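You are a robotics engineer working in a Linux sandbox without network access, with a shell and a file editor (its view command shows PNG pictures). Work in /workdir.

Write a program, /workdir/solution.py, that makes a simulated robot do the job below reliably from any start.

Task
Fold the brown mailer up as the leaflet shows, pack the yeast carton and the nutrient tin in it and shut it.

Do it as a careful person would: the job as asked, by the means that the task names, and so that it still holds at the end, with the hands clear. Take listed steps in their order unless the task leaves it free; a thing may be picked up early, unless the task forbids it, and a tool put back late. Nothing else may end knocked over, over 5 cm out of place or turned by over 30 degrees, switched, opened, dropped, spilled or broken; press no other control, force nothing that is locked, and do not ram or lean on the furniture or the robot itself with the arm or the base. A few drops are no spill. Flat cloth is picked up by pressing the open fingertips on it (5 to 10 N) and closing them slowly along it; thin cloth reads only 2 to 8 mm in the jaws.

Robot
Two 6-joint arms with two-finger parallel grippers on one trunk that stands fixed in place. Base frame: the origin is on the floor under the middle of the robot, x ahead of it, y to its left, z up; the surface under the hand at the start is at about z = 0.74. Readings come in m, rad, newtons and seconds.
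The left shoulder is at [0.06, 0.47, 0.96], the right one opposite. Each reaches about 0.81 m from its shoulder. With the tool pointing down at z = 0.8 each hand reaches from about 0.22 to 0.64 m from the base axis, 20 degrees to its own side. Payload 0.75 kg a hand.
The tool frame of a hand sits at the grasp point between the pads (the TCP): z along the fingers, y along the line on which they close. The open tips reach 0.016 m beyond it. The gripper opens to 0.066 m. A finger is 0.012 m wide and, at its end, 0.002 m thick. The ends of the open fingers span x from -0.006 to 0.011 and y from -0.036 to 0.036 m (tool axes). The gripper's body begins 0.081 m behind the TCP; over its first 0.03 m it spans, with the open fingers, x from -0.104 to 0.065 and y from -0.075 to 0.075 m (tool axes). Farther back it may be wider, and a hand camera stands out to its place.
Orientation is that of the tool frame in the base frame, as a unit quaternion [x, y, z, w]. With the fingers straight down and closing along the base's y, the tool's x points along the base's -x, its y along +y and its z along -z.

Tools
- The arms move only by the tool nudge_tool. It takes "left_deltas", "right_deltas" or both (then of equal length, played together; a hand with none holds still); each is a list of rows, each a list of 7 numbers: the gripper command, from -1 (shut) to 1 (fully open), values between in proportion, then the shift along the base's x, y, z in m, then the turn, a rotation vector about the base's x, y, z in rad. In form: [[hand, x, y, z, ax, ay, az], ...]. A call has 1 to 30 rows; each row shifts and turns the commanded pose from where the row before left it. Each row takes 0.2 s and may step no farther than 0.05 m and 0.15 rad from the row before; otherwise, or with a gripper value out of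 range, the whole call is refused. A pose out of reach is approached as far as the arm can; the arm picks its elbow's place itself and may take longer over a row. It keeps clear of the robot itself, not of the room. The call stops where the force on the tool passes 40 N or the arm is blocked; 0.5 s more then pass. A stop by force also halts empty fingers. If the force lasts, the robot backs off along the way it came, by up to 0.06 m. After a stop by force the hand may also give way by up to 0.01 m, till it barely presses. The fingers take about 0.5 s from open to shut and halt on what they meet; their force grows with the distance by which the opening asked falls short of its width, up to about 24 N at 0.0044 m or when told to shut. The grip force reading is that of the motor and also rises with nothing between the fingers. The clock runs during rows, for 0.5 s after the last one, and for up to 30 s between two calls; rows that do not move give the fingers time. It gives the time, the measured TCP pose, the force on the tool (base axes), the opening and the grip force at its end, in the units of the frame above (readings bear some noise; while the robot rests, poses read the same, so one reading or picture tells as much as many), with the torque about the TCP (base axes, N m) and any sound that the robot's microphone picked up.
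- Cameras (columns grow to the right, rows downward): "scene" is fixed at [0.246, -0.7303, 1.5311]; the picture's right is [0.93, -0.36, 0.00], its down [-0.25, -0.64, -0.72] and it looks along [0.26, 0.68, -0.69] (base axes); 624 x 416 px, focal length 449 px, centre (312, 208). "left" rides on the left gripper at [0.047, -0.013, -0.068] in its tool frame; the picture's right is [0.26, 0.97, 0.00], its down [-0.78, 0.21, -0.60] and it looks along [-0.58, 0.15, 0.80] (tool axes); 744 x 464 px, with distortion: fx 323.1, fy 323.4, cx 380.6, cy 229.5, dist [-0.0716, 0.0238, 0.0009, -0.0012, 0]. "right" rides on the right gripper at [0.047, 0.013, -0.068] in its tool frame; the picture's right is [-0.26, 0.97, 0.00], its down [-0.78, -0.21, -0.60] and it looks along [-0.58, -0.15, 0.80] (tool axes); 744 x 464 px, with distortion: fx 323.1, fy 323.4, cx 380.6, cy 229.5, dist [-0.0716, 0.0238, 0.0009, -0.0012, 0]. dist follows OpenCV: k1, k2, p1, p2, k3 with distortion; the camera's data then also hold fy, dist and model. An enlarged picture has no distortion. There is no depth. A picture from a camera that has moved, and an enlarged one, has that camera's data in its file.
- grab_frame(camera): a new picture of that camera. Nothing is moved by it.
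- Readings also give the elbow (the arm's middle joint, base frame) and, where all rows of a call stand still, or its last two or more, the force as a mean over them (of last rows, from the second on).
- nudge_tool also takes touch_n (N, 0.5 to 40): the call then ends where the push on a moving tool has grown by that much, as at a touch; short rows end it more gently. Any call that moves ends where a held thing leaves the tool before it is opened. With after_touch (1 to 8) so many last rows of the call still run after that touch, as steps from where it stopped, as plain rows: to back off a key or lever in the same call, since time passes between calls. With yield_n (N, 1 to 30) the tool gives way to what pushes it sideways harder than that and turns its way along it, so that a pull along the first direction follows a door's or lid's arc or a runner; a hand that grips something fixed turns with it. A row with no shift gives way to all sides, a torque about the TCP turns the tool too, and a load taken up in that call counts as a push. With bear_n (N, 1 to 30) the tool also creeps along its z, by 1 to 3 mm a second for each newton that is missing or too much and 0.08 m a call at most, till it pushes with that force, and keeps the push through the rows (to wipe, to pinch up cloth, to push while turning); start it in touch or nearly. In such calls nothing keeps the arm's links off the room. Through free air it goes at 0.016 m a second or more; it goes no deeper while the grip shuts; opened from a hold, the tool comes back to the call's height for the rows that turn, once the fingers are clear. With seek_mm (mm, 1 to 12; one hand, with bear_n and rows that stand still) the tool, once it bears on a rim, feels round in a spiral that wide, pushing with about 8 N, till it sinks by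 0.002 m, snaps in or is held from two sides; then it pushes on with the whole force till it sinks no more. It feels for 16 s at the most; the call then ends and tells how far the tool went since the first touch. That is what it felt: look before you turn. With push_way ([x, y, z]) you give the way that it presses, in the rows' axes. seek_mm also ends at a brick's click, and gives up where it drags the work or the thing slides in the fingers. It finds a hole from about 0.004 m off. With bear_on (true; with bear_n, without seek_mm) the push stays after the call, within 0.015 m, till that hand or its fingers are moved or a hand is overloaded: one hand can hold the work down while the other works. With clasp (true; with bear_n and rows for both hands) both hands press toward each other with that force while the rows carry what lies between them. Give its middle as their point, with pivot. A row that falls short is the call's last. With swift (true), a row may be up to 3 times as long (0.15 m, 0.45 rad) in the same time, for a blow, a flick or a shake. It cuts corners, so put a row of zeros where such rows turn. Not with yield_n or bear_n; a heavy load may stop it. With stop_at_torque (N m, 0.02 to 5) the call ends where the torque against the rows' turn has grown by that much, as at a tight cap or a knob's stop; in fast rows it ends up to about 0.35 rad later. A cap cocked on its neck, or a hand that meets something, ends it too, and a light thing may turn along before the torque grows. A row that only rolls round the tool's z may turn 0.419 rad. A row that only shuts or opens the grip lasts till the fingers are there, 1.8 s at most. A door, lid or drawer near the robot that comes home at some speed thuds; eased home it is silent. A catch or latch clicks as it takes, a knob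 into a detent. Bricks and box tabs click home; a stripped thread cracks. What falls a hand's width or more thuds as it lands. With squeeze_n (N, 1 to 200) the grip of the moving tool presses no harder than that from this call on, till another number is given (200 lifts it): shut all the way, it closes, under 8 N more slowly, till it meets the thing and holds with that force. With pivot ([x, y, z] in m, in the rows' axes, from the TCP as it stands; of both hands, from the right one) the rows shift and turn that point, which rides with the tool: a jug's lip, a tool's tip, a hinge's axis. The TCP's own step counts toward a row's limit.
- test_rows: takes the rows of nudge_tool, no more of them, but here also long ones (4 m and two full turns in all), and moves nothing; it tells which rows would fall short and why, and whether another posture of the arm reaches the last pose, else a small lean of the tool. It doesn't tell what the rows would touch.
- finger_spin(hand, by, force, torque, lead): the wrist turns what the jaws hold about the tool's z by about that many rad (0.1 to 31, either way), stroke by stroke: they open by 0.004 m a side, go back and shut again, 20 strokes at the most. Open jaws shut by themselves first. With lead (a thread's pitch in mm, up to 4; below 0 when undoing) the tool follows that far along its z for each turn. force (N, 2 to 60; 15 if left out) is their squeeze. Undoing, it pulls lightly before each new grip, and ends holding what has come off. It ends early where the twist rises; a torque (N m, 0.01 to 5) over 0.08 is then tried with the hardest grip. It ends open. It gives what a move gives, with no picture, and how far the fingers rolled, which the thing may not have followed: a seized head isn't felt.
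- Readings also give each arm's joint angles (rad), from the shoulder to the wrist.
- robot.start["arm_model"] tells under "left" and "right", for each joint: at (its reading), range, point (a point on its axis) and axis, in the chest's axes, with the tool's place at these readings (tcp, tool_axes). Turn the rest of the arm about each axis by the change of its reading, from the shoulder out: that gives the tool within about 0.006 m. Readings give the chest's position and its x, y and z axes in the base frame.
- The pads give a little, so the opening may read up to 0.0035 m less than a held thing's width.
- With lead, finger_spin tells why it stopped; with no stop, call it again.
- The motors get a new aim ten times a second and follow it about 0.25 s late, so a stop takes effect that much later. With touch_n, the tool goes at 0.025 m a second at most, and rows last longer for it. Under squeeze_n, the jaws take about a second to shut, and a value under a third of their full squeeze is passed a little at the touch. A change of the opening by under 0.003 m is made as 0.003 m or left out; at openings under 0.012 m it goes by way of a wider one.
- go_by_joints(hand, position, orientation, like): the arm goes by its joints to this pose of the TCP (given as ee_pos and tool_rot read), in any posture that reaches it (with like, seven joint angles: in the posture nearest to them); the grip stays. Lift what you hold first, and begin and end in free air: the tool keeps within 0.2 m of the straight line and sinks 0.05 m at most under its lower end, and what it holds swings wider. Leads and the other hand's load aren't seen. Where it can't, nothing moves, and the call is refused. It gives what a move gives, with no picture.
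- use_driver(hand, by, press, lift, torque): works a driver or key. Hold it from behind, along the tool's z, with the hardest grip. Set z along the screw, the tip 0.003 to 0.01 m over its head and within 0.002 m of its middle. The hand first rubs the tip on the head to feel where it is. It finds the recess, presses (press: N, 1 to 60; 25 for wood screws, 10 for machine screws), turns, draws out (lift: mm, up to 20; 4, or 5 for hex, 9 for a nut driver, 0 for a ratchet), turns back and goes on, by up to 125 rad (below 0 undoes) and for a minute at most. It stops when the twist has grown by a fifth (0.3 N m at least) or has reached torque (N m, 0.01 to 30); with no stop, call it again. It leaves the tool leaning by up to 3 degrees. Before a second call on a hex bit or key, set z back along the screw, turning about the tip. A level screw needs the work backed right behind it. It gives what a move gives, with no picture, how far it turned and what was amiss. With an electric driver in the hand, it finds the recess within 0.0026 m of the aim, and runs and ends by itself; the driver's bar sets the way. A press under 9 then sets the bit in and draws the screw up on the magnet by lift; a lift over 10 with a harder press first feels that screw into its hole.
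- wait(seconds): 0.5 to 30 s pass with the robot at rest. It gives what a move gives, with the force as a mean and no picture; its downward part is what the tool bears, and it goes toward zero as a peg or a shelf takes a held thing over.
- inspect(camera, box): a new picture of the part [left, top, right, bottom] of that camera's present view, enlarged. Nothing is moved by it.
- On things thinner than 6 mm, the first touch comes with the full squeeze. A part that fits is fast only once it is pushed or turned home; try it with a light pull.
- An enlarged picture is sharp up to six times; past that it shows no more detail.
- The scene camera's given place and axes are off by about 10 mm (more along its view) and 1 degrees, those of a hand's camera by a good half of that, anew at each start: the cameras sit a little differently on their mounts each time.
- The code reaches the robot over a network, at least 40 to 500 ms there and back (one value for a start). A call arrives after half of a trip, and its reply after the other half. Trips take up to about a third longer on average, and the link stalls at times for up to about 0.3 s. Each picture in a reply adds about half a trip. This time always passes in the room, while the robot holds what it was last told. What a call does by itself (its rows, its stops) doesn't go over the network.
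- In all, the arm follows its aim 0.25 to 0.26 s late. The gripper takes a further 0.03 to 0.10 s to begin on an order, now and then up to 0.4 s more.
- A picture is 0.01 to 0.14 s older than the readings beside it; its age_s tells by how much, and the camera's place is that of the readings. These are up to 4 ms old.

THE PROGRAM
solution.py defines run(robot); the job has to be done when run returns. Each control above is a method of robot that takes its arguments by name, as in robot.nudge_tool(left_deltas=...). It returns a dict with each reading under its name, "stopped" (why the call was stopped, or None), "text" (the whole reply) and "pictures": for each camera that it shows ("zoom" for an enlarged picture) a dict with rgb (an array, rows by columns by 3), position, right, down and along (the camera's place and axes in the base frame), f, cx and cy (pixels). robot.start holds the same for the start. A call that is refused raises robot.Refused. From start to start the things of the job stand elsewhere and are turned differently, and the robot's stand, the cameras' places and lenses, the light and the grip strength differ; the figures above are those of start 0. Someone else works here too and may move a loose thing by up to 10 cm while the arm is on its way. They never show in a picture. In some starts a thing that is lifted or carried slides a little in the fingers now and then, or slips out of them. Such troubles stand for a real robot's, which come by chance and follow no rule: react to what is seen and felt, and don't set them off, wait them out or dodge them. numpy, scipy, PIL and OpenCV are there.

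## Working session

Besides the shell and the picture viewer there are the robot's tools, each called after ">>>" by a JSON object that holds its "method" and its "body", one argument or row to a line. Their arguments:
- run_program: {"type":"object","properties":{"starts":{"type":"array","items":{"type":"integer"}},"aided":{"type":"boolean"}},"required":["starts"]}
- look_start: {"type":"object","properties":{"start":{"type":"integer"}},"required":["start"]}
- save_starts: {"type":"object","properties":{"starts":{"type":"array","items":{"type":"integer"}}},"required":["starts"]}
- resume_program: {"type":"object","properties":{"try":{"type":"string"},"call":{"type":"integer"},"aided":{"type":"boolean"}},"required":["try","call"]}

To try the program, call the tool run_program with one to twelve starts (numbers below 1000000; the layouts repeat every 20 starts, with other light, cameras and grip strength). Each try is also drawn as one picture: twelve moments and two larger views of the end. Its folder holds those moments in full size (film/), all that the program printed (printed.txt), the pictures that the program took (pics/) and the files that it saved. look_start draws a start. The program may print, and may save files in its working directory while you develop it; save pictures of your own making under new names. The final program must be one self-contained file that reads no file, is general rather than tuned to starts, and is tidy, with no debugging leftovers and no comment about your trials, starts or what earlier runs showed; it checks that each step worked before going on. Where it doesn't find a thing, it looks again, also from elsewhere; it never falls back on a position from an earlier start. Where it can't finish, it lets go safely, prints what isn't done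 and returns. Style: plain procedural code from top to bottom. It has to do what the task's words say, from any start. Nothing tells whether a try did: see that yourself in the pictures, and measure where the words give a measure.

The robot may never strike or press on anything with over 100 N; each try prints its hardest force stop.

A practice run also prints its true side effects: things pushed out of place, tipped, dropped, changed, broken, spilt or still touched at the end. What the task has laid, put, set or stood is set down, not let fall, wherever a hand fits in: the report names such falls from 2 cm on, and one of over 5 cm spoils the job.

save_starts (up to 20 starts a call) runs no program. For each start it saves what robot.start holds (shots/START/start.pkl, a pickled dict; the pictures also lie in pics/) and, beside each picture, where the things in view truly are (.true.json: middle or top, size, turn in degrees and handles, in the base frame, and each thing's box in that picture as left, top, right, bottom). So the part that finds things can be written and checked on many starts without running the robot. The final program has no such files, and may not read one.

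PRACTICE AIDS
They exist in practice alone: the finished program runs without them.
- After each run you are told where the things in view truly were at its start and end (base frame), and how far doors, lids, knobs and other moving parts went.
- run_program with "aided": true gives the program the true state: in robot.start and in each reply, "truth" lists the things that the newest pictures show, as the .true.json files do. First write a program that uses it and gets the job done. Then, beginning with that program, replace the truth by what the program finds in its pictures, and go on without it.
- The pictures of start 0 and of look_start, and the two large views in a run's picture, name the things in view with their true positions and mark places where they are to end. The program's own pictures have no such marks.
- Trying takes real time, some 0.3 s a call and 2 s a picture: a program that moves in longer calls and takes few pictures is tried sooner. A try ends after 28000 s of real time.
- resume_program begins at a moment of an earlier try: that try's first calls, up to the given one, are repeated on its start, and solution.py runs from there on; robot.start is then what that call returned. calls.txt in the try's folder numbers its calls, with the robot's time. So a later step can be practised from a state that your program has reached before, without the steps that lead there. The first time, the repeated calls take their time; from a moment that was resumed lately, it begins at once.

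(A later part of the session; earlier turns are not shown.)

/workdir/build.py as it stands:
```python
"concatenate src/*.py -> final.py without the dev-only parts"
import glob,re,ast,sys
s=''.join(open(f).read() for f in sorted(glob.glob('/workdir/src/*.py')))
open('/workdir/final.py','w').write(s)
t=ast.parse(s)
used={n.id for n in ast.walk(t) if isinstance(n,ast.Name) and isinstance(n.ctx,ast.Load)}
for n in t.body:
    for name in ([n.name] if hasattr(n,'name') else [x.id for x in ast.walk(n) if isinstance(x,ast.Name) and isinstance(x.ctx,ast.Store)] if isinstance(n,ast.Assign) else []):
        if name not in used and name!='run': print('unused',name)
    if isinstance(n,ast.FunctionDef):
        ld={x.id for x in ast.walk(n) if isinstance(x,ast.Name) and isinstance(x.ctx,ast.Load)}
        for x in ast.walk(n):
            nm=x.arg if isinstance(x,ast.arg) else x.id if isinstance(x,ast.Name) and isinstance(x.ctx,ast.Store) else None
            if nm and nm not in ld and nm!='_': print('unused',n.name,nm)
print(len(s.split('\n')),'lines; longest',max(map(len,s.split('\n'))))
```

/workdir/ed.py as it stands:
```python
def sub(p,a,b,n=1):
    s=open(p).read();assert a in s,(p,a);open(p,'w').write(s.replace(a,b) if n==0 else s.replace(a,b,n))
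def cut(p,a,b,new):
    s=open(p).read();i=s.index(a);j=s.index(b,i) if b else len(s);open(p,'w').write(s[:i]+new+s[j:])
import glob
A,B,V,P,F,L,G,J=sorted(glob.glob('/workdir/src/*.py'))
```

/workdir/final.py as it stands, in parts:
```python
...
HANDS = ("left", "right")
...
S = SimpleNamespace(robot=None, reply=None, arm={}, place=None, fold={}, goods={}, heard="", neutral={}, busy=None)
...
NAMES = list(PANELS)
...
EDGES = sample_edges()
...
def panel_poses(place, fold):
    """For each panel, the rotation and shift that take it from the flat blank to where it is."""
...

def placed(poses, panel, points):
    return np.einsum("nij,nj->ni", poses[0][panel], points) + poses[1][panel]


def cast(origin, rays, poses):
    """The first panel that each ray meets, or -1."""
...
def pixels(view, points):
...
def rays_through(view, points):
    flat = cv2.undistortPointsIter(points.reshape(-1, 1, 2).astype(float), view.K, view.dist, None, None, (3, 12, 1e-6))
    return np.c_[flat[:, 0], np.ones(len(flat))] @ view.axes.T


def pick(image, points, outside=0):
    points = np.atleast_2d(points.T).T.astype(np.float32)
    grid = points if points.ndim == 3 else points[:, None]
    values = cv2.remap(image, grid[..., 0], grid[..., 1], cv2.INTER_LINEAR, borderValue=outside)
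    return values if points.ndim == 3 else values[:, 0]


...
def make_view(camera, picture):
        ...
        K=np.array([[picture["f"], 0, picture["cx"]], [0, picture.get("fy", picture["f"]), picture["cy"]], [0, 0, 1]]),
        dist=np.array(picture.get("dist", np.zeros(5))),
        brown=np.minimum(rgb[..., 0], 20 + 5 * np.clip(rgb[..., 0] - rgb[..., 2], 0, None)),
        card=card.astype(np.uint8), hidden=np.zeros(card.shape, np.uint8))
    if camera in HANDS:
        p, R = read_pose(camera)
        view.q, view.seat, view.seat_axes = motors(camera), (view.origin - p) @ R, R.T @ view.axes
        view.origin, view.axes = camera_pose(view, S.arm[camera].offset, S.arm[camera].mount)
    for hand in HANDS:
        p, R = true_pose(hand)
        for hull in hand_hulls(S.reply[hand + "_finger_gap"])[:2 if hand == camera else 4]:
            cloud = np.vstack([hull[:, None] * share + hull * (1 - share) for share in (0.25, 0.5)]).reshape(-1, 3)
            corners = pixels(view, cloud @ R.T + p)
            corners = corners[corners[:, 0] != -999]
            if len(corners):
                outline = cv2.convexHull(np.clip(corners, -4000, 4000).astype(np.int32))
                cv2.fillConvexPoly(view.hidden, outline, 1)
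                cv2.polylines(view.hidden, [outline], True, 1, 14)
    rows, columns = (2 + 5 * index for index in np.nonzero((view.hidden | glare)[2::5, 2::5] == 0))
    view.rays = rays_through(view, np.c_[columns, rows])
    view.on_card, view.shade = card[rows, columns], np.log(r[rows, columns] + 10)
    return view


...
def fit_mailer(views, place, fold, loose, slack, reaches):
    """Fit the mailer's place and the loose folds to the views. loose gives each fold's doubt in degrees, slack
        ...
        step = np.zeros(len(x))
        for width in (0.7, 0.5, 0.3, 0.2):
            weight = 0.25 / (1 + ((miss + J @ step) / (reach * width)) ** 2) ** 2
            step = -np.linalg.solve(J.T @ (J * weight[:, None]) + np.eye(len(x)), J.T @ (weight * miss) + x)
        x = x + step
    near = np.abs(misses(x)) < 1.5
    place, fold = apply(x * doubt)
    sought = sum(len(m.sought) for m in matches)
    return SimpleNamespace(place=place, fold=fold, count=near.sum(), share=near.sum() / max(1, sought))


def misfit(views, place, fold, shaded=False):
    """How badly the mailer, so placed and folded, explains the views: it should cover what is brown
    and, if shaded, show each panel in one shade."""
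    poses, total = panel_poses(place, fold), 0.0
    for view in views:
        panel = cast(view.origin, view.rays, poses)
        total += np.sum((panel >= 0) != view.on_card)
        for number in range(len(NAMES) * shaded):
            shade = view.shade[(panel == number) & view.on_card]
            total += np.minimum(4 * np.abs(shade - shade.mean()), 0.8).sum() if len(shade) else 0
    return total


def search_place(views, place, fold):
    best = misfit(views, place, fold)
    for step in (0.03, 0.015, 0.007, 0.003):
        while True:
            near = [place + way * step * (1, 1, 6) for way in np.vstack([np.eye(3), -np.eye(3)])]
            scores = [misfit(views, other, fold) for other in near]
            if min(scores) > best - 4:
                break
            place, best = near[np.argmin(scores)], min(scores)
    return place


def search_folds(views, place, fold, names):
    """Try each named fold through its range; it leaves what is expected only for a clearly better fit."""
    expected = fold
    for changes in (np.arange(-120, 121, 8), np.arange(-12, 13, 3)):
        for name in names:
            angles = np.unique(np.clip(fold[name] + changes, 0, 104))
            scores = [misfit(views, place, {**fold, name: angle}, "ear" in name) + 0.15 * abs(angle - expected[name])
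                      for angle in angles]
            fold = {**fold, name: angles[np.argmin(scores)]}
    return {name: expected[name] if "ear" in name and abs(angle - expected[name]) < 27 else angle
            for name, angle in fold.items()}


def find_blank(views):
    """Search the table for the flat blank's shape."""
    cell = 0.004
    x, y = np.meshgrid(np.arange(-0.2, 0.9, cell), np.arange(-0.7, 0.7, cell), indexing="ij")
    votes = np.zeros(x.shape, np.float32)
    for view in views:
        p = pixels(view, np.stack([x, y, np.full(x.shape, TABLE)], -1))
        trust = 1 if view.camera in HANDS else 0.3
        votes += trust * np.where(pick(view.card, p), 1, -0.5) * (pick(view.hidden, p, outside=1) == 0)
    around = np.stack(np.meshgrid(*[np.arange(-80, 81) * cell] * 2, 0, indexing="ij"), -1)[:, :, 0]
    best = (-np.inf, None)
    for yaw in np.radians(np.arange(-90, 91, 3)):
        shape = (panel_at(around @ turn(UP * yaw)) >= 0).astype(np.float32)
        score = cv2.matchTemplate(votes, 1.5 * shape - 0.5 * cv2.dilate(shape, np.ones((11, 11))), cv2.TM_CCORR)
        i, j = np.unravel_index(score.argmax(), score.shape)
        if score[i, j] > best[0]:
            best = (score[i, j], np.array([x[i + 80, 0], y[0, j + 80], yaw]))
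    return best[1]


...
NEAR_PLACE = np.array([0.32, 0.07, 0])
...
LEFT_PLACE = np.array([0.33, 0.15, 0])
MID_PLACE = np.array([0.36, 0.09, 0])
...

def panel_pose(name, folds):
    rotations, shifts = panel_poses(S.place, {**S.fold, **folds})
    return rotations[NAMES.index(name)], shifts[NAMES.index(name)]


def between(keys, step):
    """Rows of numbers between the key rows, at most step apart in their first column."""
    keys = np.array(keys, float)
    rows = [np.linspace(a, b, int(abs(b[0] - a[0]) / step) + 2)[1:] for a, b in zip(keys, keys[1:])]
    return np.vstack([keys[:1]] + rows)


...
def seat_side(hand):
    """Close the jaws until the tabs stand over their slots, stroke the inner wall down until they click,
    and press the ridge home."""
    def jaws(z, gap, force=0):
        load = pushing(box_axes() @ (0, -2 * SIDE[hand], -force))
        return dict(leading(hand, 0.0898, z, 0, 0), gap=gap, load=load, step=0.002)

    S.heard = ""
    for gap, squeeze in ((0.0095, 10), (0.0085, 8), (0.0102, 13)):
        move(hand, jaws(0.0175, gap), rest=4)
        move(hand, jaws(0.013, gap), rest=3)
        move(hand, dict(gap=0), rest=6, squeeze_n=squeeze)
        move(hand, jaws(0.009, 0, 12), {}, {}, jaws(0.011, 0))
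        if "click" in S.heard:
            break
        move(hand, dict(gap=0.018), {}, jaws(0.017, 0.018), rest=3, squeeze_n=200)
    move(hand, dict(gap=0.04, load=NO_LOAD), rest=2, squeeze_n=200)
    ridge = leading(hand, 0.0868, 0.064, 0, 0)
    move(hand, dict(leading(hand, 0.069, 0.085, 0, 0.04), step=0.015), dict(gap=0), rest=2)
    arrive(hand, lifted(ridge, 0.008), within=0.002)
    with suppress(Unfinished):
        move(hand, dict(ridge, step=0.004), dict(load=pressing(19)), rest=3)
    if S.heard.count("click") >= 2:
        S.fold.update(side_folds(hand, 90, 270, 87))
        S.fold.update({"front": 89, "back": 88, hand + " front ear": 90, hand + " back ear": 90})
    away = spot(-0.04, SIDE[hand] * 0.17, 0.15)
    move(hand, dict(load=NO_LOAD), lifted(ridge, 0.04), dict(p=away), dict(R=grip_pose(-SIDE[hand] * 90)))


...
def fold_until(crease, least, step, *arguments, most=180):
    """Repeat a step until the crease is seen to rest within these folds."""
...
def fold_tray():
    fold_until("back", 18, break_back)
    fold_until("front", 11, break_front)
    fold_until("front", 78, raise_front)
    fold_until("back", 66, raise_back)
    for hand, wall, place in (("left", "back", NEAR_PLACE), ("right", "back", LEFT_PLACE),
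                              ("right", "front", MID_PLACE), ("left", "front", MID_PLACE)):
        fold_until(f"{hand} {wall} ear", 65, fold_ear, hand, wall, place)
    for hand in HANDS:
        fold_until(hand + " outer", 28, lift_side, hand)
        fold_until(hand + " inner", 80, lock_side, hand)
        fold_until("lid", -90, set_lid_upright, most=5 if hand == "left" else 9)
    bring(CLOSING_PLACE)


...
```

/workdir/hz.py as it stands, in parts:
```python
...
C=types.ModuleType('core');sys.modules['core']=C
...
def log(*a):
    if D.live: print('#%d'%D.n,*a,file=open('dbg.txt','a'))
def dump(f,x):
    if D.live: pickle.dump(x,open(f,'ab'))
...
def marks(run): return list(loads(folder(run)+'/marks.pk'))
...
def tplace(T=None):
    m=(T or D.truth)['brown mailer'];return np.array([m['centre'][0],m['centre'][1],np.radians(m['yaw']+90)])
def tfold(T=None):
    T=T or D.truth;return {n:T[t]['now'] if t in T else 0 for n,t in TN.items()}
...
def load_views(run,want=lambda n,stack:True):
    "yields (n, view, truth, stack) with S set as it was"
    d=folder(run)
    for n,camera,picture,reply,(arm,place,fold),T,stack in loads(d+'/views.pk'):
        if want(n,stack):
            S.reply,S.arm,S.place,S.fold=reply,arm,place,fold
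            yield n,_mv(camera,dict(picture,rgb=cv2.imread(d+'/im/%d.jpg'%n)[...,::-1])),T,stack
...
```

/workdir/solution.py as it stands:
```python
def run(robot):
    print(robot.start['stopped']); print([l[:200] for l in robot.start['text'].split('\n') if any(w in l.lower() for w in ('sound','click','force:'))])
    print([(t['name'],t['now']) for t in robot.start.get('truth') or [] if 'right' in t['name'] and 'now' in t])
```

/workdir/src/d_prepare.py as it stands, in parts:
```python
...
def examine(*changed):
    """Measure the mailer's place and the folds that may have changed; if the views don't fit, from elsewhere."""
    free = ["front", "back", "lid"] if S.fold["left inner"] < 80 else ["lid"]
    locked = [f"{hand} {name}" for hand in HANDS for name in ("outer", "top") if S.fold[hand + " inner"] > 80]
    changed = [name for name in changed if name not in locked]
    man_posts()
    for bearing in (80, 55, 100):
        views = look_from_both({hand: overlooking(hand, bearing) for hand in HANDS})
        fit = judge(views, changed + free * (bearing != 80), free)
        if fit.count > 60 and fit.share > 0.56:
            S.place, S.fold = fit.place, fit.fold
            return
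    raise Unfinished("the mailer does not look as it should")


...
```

```bash
cd /workdir && cat > /tmp/e.py <<'EOF'
from ed import *
sub(F,"""    S.heard = ""
    for gap, squeeze in""","""    for gap, squeeze in""")
sub(J,"""        fold_until(hand + " outer", 28, lift_side, hand)
""","""        fold_until(hand + " outer", 28, lift_side, hand)
        S.heard = ""
""")
EOF
python3 - < /tmp/e.py && python3 build.py
```

```text
1692 lines; longest 120
```

>>> {"method": "resume_program", "body": {
  "try": "067_start147",
  "call": 451,
  "aided": true
}}

```text
start 147: the program ran to its end; ended at 994 s after 0 calls; force stops 1, the hardest at 40 N; side effects: refill front is still touched; refill right inner is still touched; picture: runs/069_start147/film.png
truly, at the start (base frame, m): brown mailer middle [0.268, 0.021, 0.741], turned -63.0 degrees; yeast carton middle [0.405, 0.316, 0.749], turned 141.0 degrees; brown mailer inside top [0.271, 0.023, 0.743], turned -63.0 degrees; nutrient tin middle [0.317, -0.276, 0.749], turned 7.0 degrees; brown mailer right outer wall middle [0.324, -0.09, 0.741], turned to 0.0 degrees (shut 90.0, open 0.0); brown mailer right wall top middle [0.339, -0.12, 0.741], turned to 0.0 degrees (shut 90.0, open 0.0); brown mailer right inner wall middle [0.354, -0.15, 0.741], turned to 0.0 degrees (shut 90.0, open 0.0); brown mailer right back ear middle [0.402, -0.043, 0.741], turned to 0.0 degrees (shut 90.0, open 0.0); brown mailer right front ear middle [0.24, -0.125, 0.741], turned to -0.0 degrees (shut 90.0, open 0.0); brown mailer left back ear middle [0.296, 0.167, 0.741], turned to 0.0 degrees (shut 90.0, open 0.0); brown mailer back wall middle [0.35, 0.063, 0.741], turned to -0.0 degrees (shut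 90.0, open 0.0); brown mailer front wall middle [0.186, -0.02, 0.741], turned to 0.0 degrees (shut 90.0, open 0.0); brown mailer left lid wing middle [0.384, 0.197, 0.741], turned to 0.0 degrees (shut 90.0, open 0.0); brown mailer right lid wing middle [0.479, 0.01, 0.741], turned to 0.0 degrees (shut 90.0, open 0.0); brown mailer left outer wall middle [0.212, 0.132, 0.741], turned to 0.0 degrees (shut 90.0, open 0.0); brown mailer lid middle [0.431, 0.103, 0.741], turned to -0.0 degrees (shut 90.0, open 0.0)
truly, at the end (base frame, m): brown mailer middle [0.357, 0.093, 0.75], turned -88.0 degrees; yeast carton middle [0.361, 0.453, 0.749], turned 90.0 degrees; brown mailer inside top [0.361, 0.094, 0.751], turned -88.0 degrees; nutrient tin middle [0.317, -0.276, 0.749], turned 7.0 degrees; brown mailer right inner wall middle [0.364, -0.057, 0.815], turned to 3.1 degrees (shut 90.0, open 0.0); brown mailer front wall middle [0.296, 0.093, 0.78], turned to 89.8 degrees (shut 90.0, open 0.0); brown mailer right wall top middle [0.364, -0.057, 0.782], turned to 67.8 degrees (shut 90.0, open 0.0); brown mailer right front ear middle [0.327, 0.002, 0.787], turned to 84.1 degrees (shut 90.0, open 0.0); brown mailer left inner wall middle [0.353, 0.182, 0.774], turned to 93.4 degrees (shut 90.0, open 0.0); brown mailer right outer wall middle [0.362, -0.028, 0.768], turned to 14.6 degrees (shut 90.0, open 0.0); brown mailer left outer wall middle [0.353, 0.189, 0.772], turned to 89.5 degrees (shut 90.0, open 0.0); brown mailer right back ear middle [0.4, -0.004, 0.789], turned to 64.4 degrees (shut 90.0, open 0.0); brown mailer left back ear middle [0.389, 0.187, 0.773], turned to 89.5 degrees (shut 90.0, open 0.0); brown mailer right lid wing middle [0.429, 0.003,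 0.88], turned to -0.0 degrees (shut 90.0, open 0.0); brown mailer back wall middle [0.421, 0.099, 0.78], turned to 85.8 degrees (shut 90.0, open 0.0); brown mailer lid middle [0.425, 0.107, 0.87], turned to 2.7 degrees (shut 90.0, open 0.0)
truly, parts that move: brown mailer right outer wall turns from 90 (shut) to 0 (open) degrees: 0 at the start, -0.1 to 15.5 on the way, 14.6 at the end; brown mailer right wall top turns from 90 (shut) to 0 (open) degrees: 0 at the start, -0.2 to 67.8 on the way, 67.8 at the end; brown mailer right inner wall turns from 90 (shut) to 0 (open) degrees: 0 at the start, 0 to 14.9 on the way, 3.1 at the end; brown mailer right back ear turns from 90 (shut) to 0 (open) degrees: 0 at the start, -5.4 to 145.3 on the way, 64.4 at the end; brown mailer right front ear turns from 90 (shut) to 0 (open) degrees: -0 at the start, -22.5 to 146.3 on the way, 84.1 at the end; brown mailer left back ear turns from 90 (shut) to 0 (open) degrees: 0 at the start, -0.8 to 145.2 on the way, 89.5 at the end; brown mailer back wall turns from 90 (shut) to 0 (open) degrees: -0 at the start, -0 to 88.1 on the way, 85.8 at the end; brown mailer front wall turns from 90 (shut) to 0 (open) degrees: 0 at the start, 0 to 146.2 on the way, 89.8 at the end
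stopped in row 18 (right hand): the force on the tool passed its limit at 40 N (the readings are from after the stop); the commanded pose is now the measured one
['left_force: [1.3, 0.7, 2.2]', 'left_finger_force: 32.9', 'right_force: [7.9, 9.1, -1.8]', 'right_finger_force: 32.5']
[('brown mailer right inner wall', 2.7), ('brown mailer right wall top', 67.8), ('brown mailer right front ear', 84.1), ('brown mailer right outer wall', 15.5), ('brown mailer right back ear', 64.5), ('brown mailer right lid wing', -0.0)]
```

```bash
cd /workdir && for f in runs/06[45]_start*/dbg.txt; do echo -n "$(echo $f | grep -o 'start[0-9]*'): "; grep -E "== (lock_side left|lift_side right)|rbe=" $f | sed -E 's/.*== (lock|lift).*/|\1|/; s/.*\|.*(rbe=[0-9-]*).*/\1/' | grep -E '^(rbe|\|)' | tr '\n' ' ' | sed 's/rbe=//g'; echo; done; ls runs/067_start147/pics | grep png | sed -n '85,112p' | tr '\n' ' '
```

```text
start102: 49 85 |lock| 76 |lift| 85 90 
start105: 50 85 |lock| 74 |lift| 85 90 
start106: 52 83 |lock| 72 |lift| 83 90 
start108: 52 85 |lock| 74 |lift| 85 90 
start110: 49 85 |lock| 74 |lift| 85 90 
start111: 50 84 |lock| 77 |lift| 84 90 
start113: 53 84 |lock| 75 |lift| 80 84 90 
start117: 52 86 |lock| 74 |lift| 86 90 
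start118: 50 84 |lock| 72 |lift| 84 90 
start119: 51 84 |lock| 75 |lift| 85 90 
start120: 
start33: 51 82 |lock| 72 |lift| 82 90 
start120: 50 83 |lock| 75 |lift| 78 83 90 
start121: 50 83 |lock| 72 |lift| 83 90 
start122: 51 86 |lock| 75 |lift| 86 90 
start123: 52 87 |lock| 72 |lift| 76 87 90 
start124: 49 86 |lock| 75 |lift| 86 90 
start125: 52 86 |lock| 73 |lift| 86 90 
start126: 48 82 |lock| 72 |lift| 84 90 
start127: 50 84 |lock| 74 |lift| 84 90 
start129: 50 84 |lock| 75 |lift| 84 90 
start132: 51 84 |lock| 73 |lift| 84 90 
start134: 51 84 |lock| 75 |lift| 77 84 90 
start136: 51 78 |lock| 71 |lift| 82 90 
```

```bash
cd /workdir && python3 - <<'EOF'
import cv2,numpy as np
d='runs/067_start147/pics/'
ims=[cv2.imread(d+n+'.png')[40:340,200:600] for n in ('426_right','463_right','475_right','515_right')]
ims+= [cv2.resize(cv2.imread(d+n+'.png'),(400,300)) for n in ('428_right','494_right')]
cv2.imwrite('v/s1.png',np.vstack([np.hstack(ims[:3]),np.hstack(ims[3:])]))
EOF
```

```text
(no output)
```

View /workdir/v/s1.png

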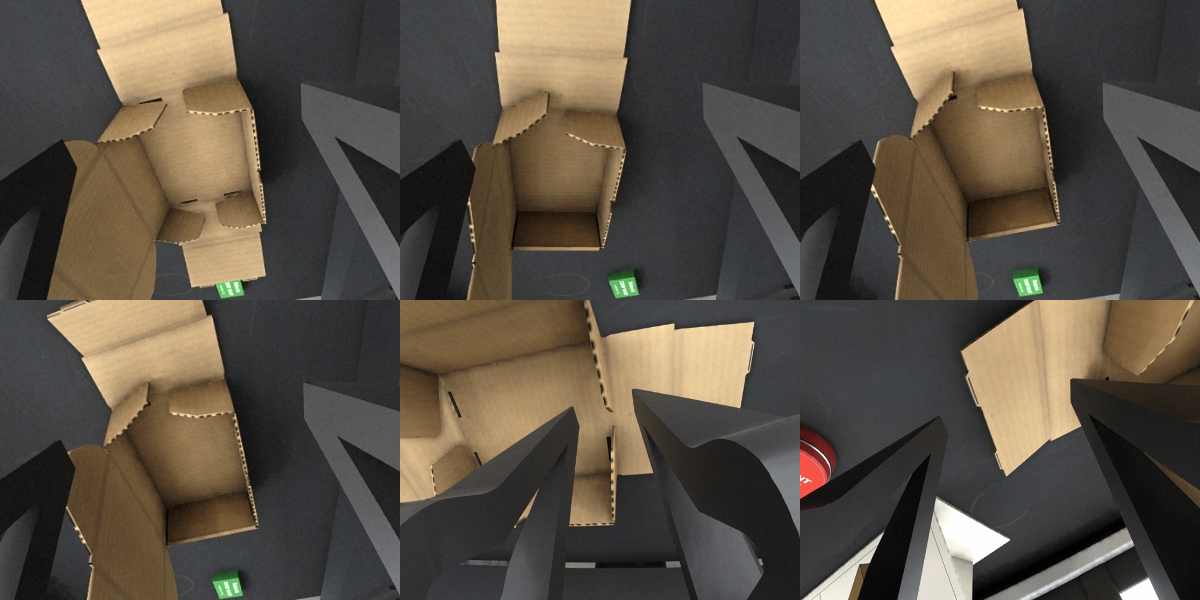

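```bash
cd /workdir && ls runs/067_start147/pics | grep right.png | sed -n '28,46p' | tr '\n' ' '; python3 - <<'EOF'
import cv2,numpy as np,glob
fs=sorted(glob.glob('runs/067_start147/pics/*_right.png'))
fs=[f for f in fs if 280<int(f.split('/')[-1][:3])<400][-9:]
ims=[cv2.putText(cv2.resize(cv2.imread(f),(420,262),interpolation=cv2.INTER_AREA),f.split('/')[-1][:3],(5,20),0,.7,(0,255,0),2) for f in fs]
ims+=[ims[0]*0]*(9-len(ims))
cv2.imwrite('v/s1.png',np.vstack([np.hstack(ims[i:i+3]) for i in (0,3,6)]))
EOF
```

```text
219_right.png 222_right.png 243_right.png 254_right.png 256_right.png 281_right.png 295_right.png 304_right.png 316_right.png 329_right.png 340_right.png 350_right.png 366_right.png 368_right.png 387_right.png 391_right.png 426_right.png 428_right.png 463_right.png 
```

View /workdir/v/s1.png

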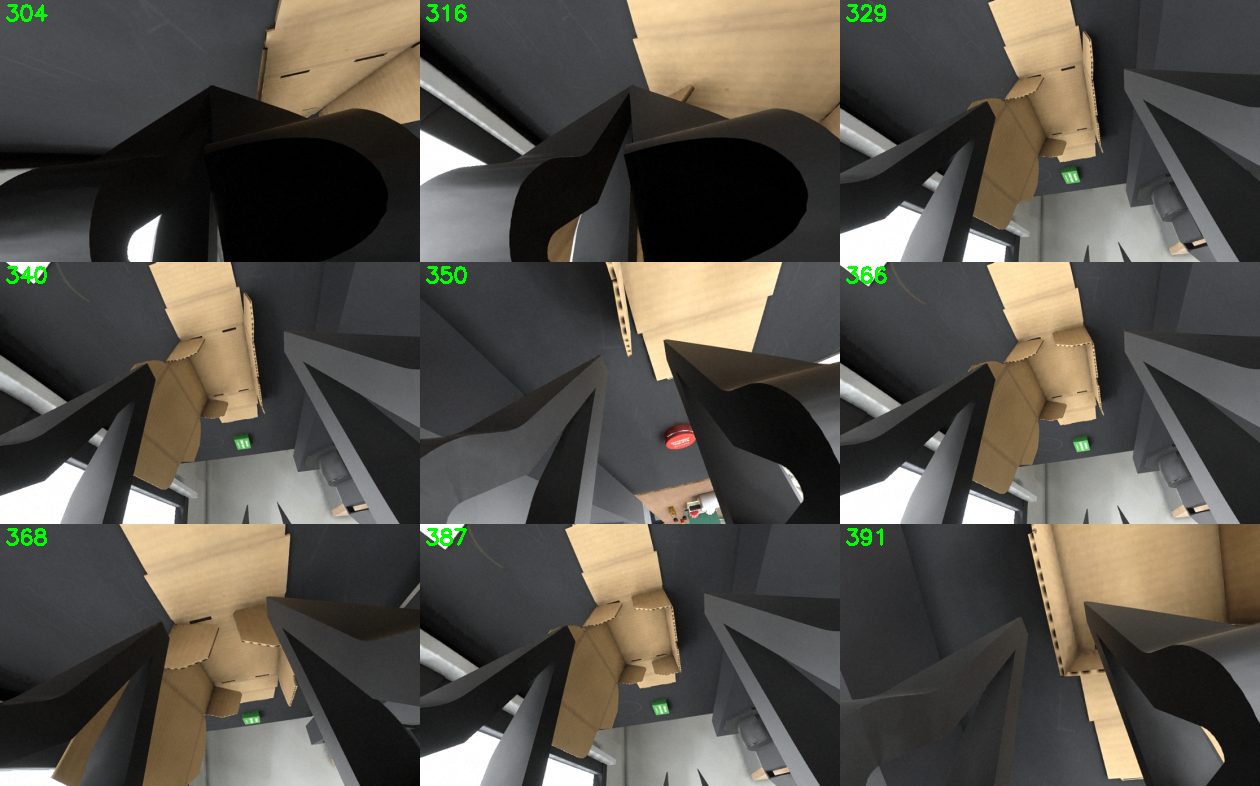

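```bash
cd /workdir && cat > t35.py <<'EOF'
"collect fitted examine views after ear folds"
from hz import *
out=[]
for d in sorted(glob.glob('runs/06[45]_start*')):
    run=d[5:8]+'.'+d.split('start')[1];ms=[(m['n'],m['label']) for m in marks(run)]
    lab=lambda n:([l for k,l in ms if k<n][-1:] or [''])[0]
    ends=[k for k,l in ms if lab(k).startswith('fold_ear')]
    pair=[]
    for n,v,T,st in load_views(run,lambda n,st:(n in ends or n+1 in ends) and 'examine' in st):
        pair.append(v)
        if n in ends and len(pair)>=2:
            ear=lab(n)[9:]+' ear';views=pair[-2:];pair=[]
            place=search_place(views,S.place,S.fold)
            fit=fit_mailer(views,place,S.fold,dict.fromkeys([ear,'front','back','lid'],3),(0.006,0.0007,0.003),(12,8,5,3,3))
            for v in views: v.brown=None
            out.append((run,ear,views,fit.place,fit.fold,tfold(T)[ear]))
pickle.dump(out,open('/tmp/ears.pk','wb'));print(len(out))
EOF
time python3 t35.py
cat > t36.py <<'EOF'
from hz import *
def sharp(views,place,fold,name):
    poses=panel_poses(place,fold);own=(EDGES.panel==NAMES.index(name))&EDGES.cut
    at=placed(poses,EDGES.panel[own],EDGES.at[own]);out=EDGES.out[own]@poses[0][NAMES.index(name)].T
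    vals=[]
    for v in views:
        sight=v.origin-at;sight/=np.linalg.norm(sight,axis=1)[:,None]
        p=pixels(v,at);ok=(np.sum(sight*out,1)>FACE)&(pick(v.hidden,p,outside=1)==0)&(cast(v.origin,at-0.002*out-v.origin,poses)==NAMES.index(name) if VIS else True)
        vals+=list(pick(v.E,p)[ok])
    return np.sum(vals)/(len(vals)+3)
FACE,VIS,CAP=map(float,sys.argv[1:4])
R={}
for run,ear,views,place,fold,true in pickle.load(open('/tmp/ears.pk','rb')):
    for v in views:
        g=np.log(np.float32(v.rgb[...,1])+10);v.E=cv2.GaussianBlur(np.minimum(np.abs(cv2.GaussianBlur(g,(0,0),0.6)-cv2.GaussianBlur(g,(0,0),1.8)),CAP),(0,0),1)*(cv2.dilate(v.card,np.ones((3,3)))>0)
    A=np.arange(46,105,2);sc=np.array([sharp(views,place,{**fold,ear:a},ear) for a in A]);b=A[sc.argmax()]
    R.setdefault(ear,[]).append('%d/%.1f'%(b-true,sc.max()/sc[abs(A-b)>12].max()))
for k,v in R.items(): print(k,*v)
EOF
python3 t36.py 0.3 0 0.08;  python3 t36.py -1 1 0.05
```

```text
93
left back ear 0/1.5 2/1.6 2/1.8 2/1.8 2/1.4 0/1.6 2/1.8 2/1.8 1/1.7 1/1.7 1/1.6 2/1.7 0/2.0 1/1.5 2/1.8 1/1.6 0/1.7 2/1.4 3/1.4 2/1.6 2/1.4 1/1.7 2/1.6
right back ear 1/1.5 1/1.6 1/1.8 1/2.0 2/1.5 2/1.5 1/1.7 2/1.8 0/1.6 1/1.7 1/1.8 1/1.7 0/1.9 0/1.9 0/1.5 1/1.9 0/1.7 2/1.9 1/1.5 0/1.7 0/1.6 1/1.6 1/1.8 0/1.6
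right front ear 1/1.5 2/1.8 1/1.7 1/2.0 2/1.6 1/1.9 1/1.6 2/1.8 0/1.9 1/1.8 1/2.0 1/2.0 3/1.8 3/1.7 2/1.9 2/2.0 2/1.8 1/1.7 1/1.8 0/1.6 1/1.9 1/2.0 2/1.8
left front ear 1/1.8 0/1.9 2/1.7 2/2.0 1/1.8 0/2.0 0/1.5 2/1.8 0/1.8 1/1.8 1/1.8 2/1.7 2/1.9 1/1.8 2/1.8 1/1.9 2/2.0 1/1.9 1/1.9 2/1.9 2/1.6 0/2.0 1/1.8
left back ear 0/1.2 2/1.1 2/1.2 2/1.2 -5/1.5 0/1.3 2/1.2 0/1.3 -2/1.5 0/1.3 1/1.3 -1/1.4 -1/1.5 0/1.2 2/1.3 1/1.2 2/1.1 -7/1.2 -7/1.2 2/1.1 0/1.2 -6/1.2 2/1.2
right back ear -8/1.1 -6/1.3 1/1.3 1/1.4 -9/1.1 0/1.3 -2/1.4 0/1.3 -1/1.4 0/1.5 5/1.5 0/1.3 0/1.4 0/1.4 -7/1.2 0/1.4 0/1.3 2/1.2 -4/1.4 -5/1.3 -7/1.2 -6/1.3 0/1.5 2/1.1
right front ear -2/1.1 -3/1.2 -2/1.2 1/1.5 2/1.3 0/1.3 0/1.2 0/1.5 0/1.3 0/1.3 0/1.4 1/1.4 3/1.2 0/1.3 2/1.4 2/1.4 0/1.3 1/1.3 1/1.3 0/1.3 1/1.4 1/1.4 2/1.3
left front ear 0/1.3 0/1.3 2/1.3 0/1.4 1/1.3 0/1.4 1/1.4 2/1.5 1/1.3 1/1.4 0/1.4 2/1.3 2/1.3 1/1.4 2/1.4 3/1.4 2/1.4 1/1.4 1/1.3 2/1.3 2/1.3 2/1.5 1/1.3
real	0m44.832s
user	0m41.206s
sys	0m1.510s
```

```bash
cd /workdir && cat > t36.py <<'EOF'
from hz import *
def sharp(views,place,fold,name):
    poses=panel_poses(place,fold);own=(EDGES.panel==NAMES.index(name))&EDGES.cut
    at=placed(poses,EDGES.panel[own],EDGES.at[own]);out=EDGES.out[own]@poses[0][NAMES.index(name)].T
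    vals=[]
    for v in views:
        sight=v.origin-at;sight/=np.linalg.norm(sight,axis=1)[:,None]
        p=pixels(v,at);ok=(np.sum(sight*out,1)>0.3)&(pick(v.hidden,p,outside=1)==0)
        vals+=list(pick(v.E,p)[ok])
    return np.sum(vals)/(len(vals)+3)
BL,NZ,GROW=map(float,sys.argv[1:4]);rng=np.random.default_rng(0)
R={}
for run,ear,views,place,fold,true in pickle.load(open('/tmp/ears.pk','rb')):
    for v in views:
        g=np.float32(v.rgb[...,1]);g=(cv2.GaussianBlur(g,(0,0),BL) if BL else g)+NZ*rng.normal(size=g.shape).astype('f')
        g=np.log(g.clip(0)+10);v.E=cv2.GaussianBlur(np.minimum(np.abs(cv2.GaussianBlur(g,(0,0),0.6)-cv2.GaussianBlur(g,(0,0),1.8)),0.08)*cv2.dilate(v.card,np.ones((int(GROW),)*2)),(0,0),1)
    for e in [n for n in fold if 'ear' in n and (n==ear or fold[n]<5)]:
        A=np.arange(0,105,2);sc=np.array([sharp(views,place,{**fold,e:a},e) for a in A]);b=A[sc.argmax()]
        R.setdefault((e,e==ear),[]).append((b-(true if e==ear else 0),sc.max()/sc[abs(A-b)>12].max()))
for k,v in R.items(): v=np.array(v);print(k,len(v),'err',np.percentile(v[:,0],[0,10,50,90,100]),'ratio %.2f %.2f'%(v[:,1].min(),np.median(v[:,1])))
EOF
python3 t36.py 0 0 3; python3 t36.py 0.8 3 3;  python3 t36.py 0.8 3 1
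```

```text
('left front ear', False) 70 err [0. 0. 0. 2. 4.] ratio 1.34 1.54
('left back ear', True) 23 err [0.7 0.9 2.  2.6 3. ] ratio 1.36 1.67
('right front ear', False) 47 err [0. 0. 0. 2. 2.] ratio 1.39 1.57
('right back ear', False) 23 err [0. 0. 0. 0. 0.] ratio 2.00 2.16
('right back ear', True) 24 err [0.2 0.5 1.5 2.4 3.3] ratio 1.43 1.63
('right front ear', True) 23 err [-0.1  1.1  1.8  2.6  3.7] ratio 1.25 1.60
('left front ear', True) 23 err [-0.8  0.   1.8  2.3  2.5] ratio 1.50 1.73
('left front ear', False) 70 err [0. 0. 0. 2. 4.] ratio 1.31 1.48
('left back ear', True) 23 err [0.6 1.1 2.3 2.9 3.3] ratio 1.29 1.52
('right front ear', False) 47 err [0. 0. 0. 2. 2.] ratio 1.31 1.48
('right back ear', False) 23 err [0. 0. 0. 0. 0.] ratio 1.76 2.04
('right back ear', True) 24 err [0.5 1.2 2.1 2.9 3.4] ratio 1.38 1.52
('right front ear', True) 23 err [-0.1  1.   1.8  3.1  3.7] ratio 1.08 1.43
('left front ear', True) 23 err [-0.3  1.2  2.   2.5  3.1] ratio 1.29 1.55
('left front ear', False) 70 err [0.  0.  2.  2.2 4. ] ratio 1.24 1.46
('left back ear', True) 23 err [0.6 1.1 2.3 2.9 3.3] ratio 1.47 1.70
('right front ear', False) 47 err [0. 0. 2. 2. 2.] ratio 1.29 1.47
('right back ear', False) 23 err [0. 0. 0. 0. 0.] ratio 1.84 2.07
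('right back ear', True) 24 err [0.5 1.3 2.2 3.3 3.8] ratio 1.44 1.63
('right front ear', True) 23 err [-0.1  1.4  1.9  3.1  3.7] ratio 1.32 1.51
('left front ear', True) 23 err [-0.3  1.2  2.   2.5  3.1] ratio 1.35 1.61
```

```bash
cd /workdir && cat > /tmp/e.py <<'EOF'
from ed import *
sub(V,"""    view.rays = rays_through(view, np.c_[columns, rows])
    view.on_card, view.shade = card[rows, columns], np.log(r[rows, columns] + 10)
""","""    view.rays, view.on_card = rays_through(view, np.c_[columns, rows]), card[rows, columns]
""")
cut(V,"def misfit(","def search_place(",'''def misfit(views, place, fold):
    """How badly the mailer, so placed and folded, covers what is brown in the views."""
    poses = panel_poses(place, fold)
    return sum(np.sum((cast(view.origin, view.rays, poses) >= 0) != view.on_card) for view in views)


''')
cut(V,'''            scores = [misfit(views, place, {**fold, name: angle}, "ear"''',"def find_blank(",'''            scores = [misfit(views, place, {**fold, name: angle}) for angle in angles]
            fold = {**fold, name: angles[np.argmin(scores + 0.15 * np.abs(angles - expected[name]))]}
    return fold


def measure_ear(views, name):
    """An ear shows against the card by the flutes in its cut edges: find the fold that puts these on fine detail."""
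    own, angles = (EDGES.panel == NAMES.index(name)) & EDGES.cut, np.arange(0, 105, 2)
    total, count = np.zeros(len(angles)), np.full(len(angles), 3)
    for view in views:
        fine, coarse = (cv2.GaussianBlur(np.log(view.rgb[..., 1] + 10.0), (0, 0), width) for width in (0.6, 1.8))
        detail = cv2.GaussianBlur(np.minimum(np.abs(fine - coarse), 0.08) * view.card, (0, 0), 1)
        for i, angle in enumerate(angles):
            R, t = panel_pose(name, {name: angle})
            at = EDGES.at[own] @ R.T + t
            sight, p = view.origin - at, pixels(view, at)
            facing = np.sum(sight @ R * EDGES.out[own], 1) > 0.3 * np.linalg.norm(sight, axis=1)
            shown = facing & (pick(view.hidden, p, outside=1) == 0)
            total[i] += pick(detail, p)[shown].sum()
            count[i] += shown.sum()
    return angles[np.argmax(total / count)]


''')
sub(V,"return SimpleNamespace(place=place, fold=fold, count=near.sum(),","return SimpleNamespace(views=views, place=place, fold=fold, count=near.sum(),")
cut(F,"def panel_pose(","def between(","")
sub(B,"def placed(",'''def panel_pose(name, folds):
    rotations, shifts = panel_poses(S.place, {**S.fold, **folds})
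    return rotations[NAMES.index(name)], shifts[NAMES.index(name)]


def placed(''')
sub(P,"""            S.place, S.fold = fit.place, fit.fold
            return
    raise""","""            S.place, S.fold = fit.place, fit.fold
            S.fold.update({name: measure_ear(fit.views, name) for name in changed if name.endswith("ear")})
            return
    raise""")
sub(J,'ear", 65, fold_ear','ear", 74, fold_ear')
EOF
python3 - < /tmp/e.py && python3 build.py && cat > t37.py <<'EOF'
"replay examine() after ear folds on logged views; arg: error put on the expected ear"
from hz import *
R={}
for d in sorted(glob.glob('runs/06[45]_start*'))[int(sys.argv[2])::2]:
    run=d[5:8]+'.'+d.split('start')[1];ms=[(m['n'],m['label']) for m in marks(run)]
    lab=lambda n:([l for k,l in ms if k<n][-1:] or [''])[0]
    ends=[k for k,l in ms if lab(k).startswith('fold_ear')];pair=[]
    for n,v,T,st in load_views(run,lambda n,st:(n in ends or n+1 in ends) and 'examine' in st):
        pair.append(v)
        if n in ends and len(pair)>=2:
            ear=lab(n)[9:]+' ear';views=pair[-2:];pair=[]
            C.man_posts=lambda:0;C.look_from_both=lambda p:views
            if sys.argv[1]!='-': S.fold[ear]=float(sys.argv[1])
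            C.examine(ear,*[ear.split()[0]+' wing']*('back' in ear));t=tfold(T)
            R.setdefault(ear,[]).append((t[ear],S.fold[ear]-t[ear],S.fold['back']-t['back'],S.fold['front']-t['front'],*((S.place-tplace(T))[:2]*1000)))
for k,v in R.items(): print(sys.argv[1],k,len(v),np.min(v,0),np.max(v,0))
EOF
python3 t37.py - 0 & python3 t37.py - 1; wait; python3 t37.py 0 0 & python3 t37.py 50 1; wait
```

```text
1701 lines; longest 120
- left back ear 11 [78.7  0.7 -3.4 -0.4 -5.4 -4.8] [84.2  2.9  2.1  0.   3.5  7.2]
- right back ear 11 [82.4  0.3 -0.2 -8.  -5.6 -4.3] [85.6  2.8  1.6  0.1  4.1  7.1]
- right front ear 11 [84.1 -0.1 -0.1 -0.3 -5.6 -5.2] [86.5  3.1  1.3  0.1  3.   7.8]
- left front ear 11 [84.4 -0.8 -0.1 -0.2 -5.6 -5.3] [86.9  2.5  1.3  0.1  3.5  7.8]
- left back ear 12 [76.   0.9 -2.7 -0.4 -5.7 -7. ] [83.7  3.   0.9  0.1  7.9  4.4]
- right back ear 13 [50.8  0.2 -0.4 -0.3 -6.  -6.2] [86.6  3.3  1.   0.1  7.6  3.8]
- right front ear 12 [84.   1.4 -0.3 -0.2 -6.4 -7.7] [86.5  3.7  1.   0.2  8.1  4.7]
- left front ear 12 [84.2  0.  -0.3 -0.2 -5.9 -7.1] [86.5  2.4  0.8  0.1  7.9  4.5]
0 left back ear 11 [78.7  1.2 -3.2 -0.4 -5.4 -4.6] [84.2  2.9  2.5 -0.   3.5  7.3]
0 right back ear 11 [82.4  0.3 -0.2 -8.  -5.5 -4.4] [85.6  2.8  1.7  0.   4.2  7. ]
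0 right front ear 11 [84.1 -0.1 -0.1 -0.3 -5.7 -5.1] [86.5  2.1  1.3  0.1  3.1  7.9]
0 left front ear 11 [84.4 -0.8 -0.1 -0.3 -5.6 -5.4] [86.9  2.2  1.3  0.1  3.6  7.7]
50 left back ear 12 [76.   0.9 -2.6 -0.4 -5.7 -7. ] [83.7  3.   1.1  0.1  7.9  4.5]
50 right back ear 13 [50.8  0.2 -0.4 -0.3 -6.  -6.3] [86.6  3.3  1.1  0.   7.6  3.7]
50 right front ear 12 [84.  -0.1 -0.3 -0.2 -6.4 -7.6] [86.5  3.7  1.   0.2  8.1  4.8]
50 left front ear 12 [84.2  0.  -0.3 -0.2 -5.9 -7.1] [86.5  2.4  0.8  0.2  7.9  4.4]
```

```bash
cd /workdir && cat > /tmp/e.py <<'EOF'
from ed import *
cut(J,'    for hand, wall, place in (("left", "back"','    for hand in HANDS:\n        fold_until(hand + " outer"','''    for hand, wall, place, least in (("left", "back", NEAR_PLACE, 70), ("right", "back", LEFT_PLACE, 78),
                                     ("right", "front", MID_PLACE, 78), ("left", "front", MID_PLACE, 78)):
        fold_until(f"{hand} {wall} ear", least, fold_ear, hand, wall, place)
''')
EOF
python3 - < /tmp/e.py && python3 build.py && cp final.py solution.py && cp final.py final_070.py && cp -r src src_bak9 && timeout 300 python3 t34.py 3 3
```

```text
1701 lines; longest 120
```

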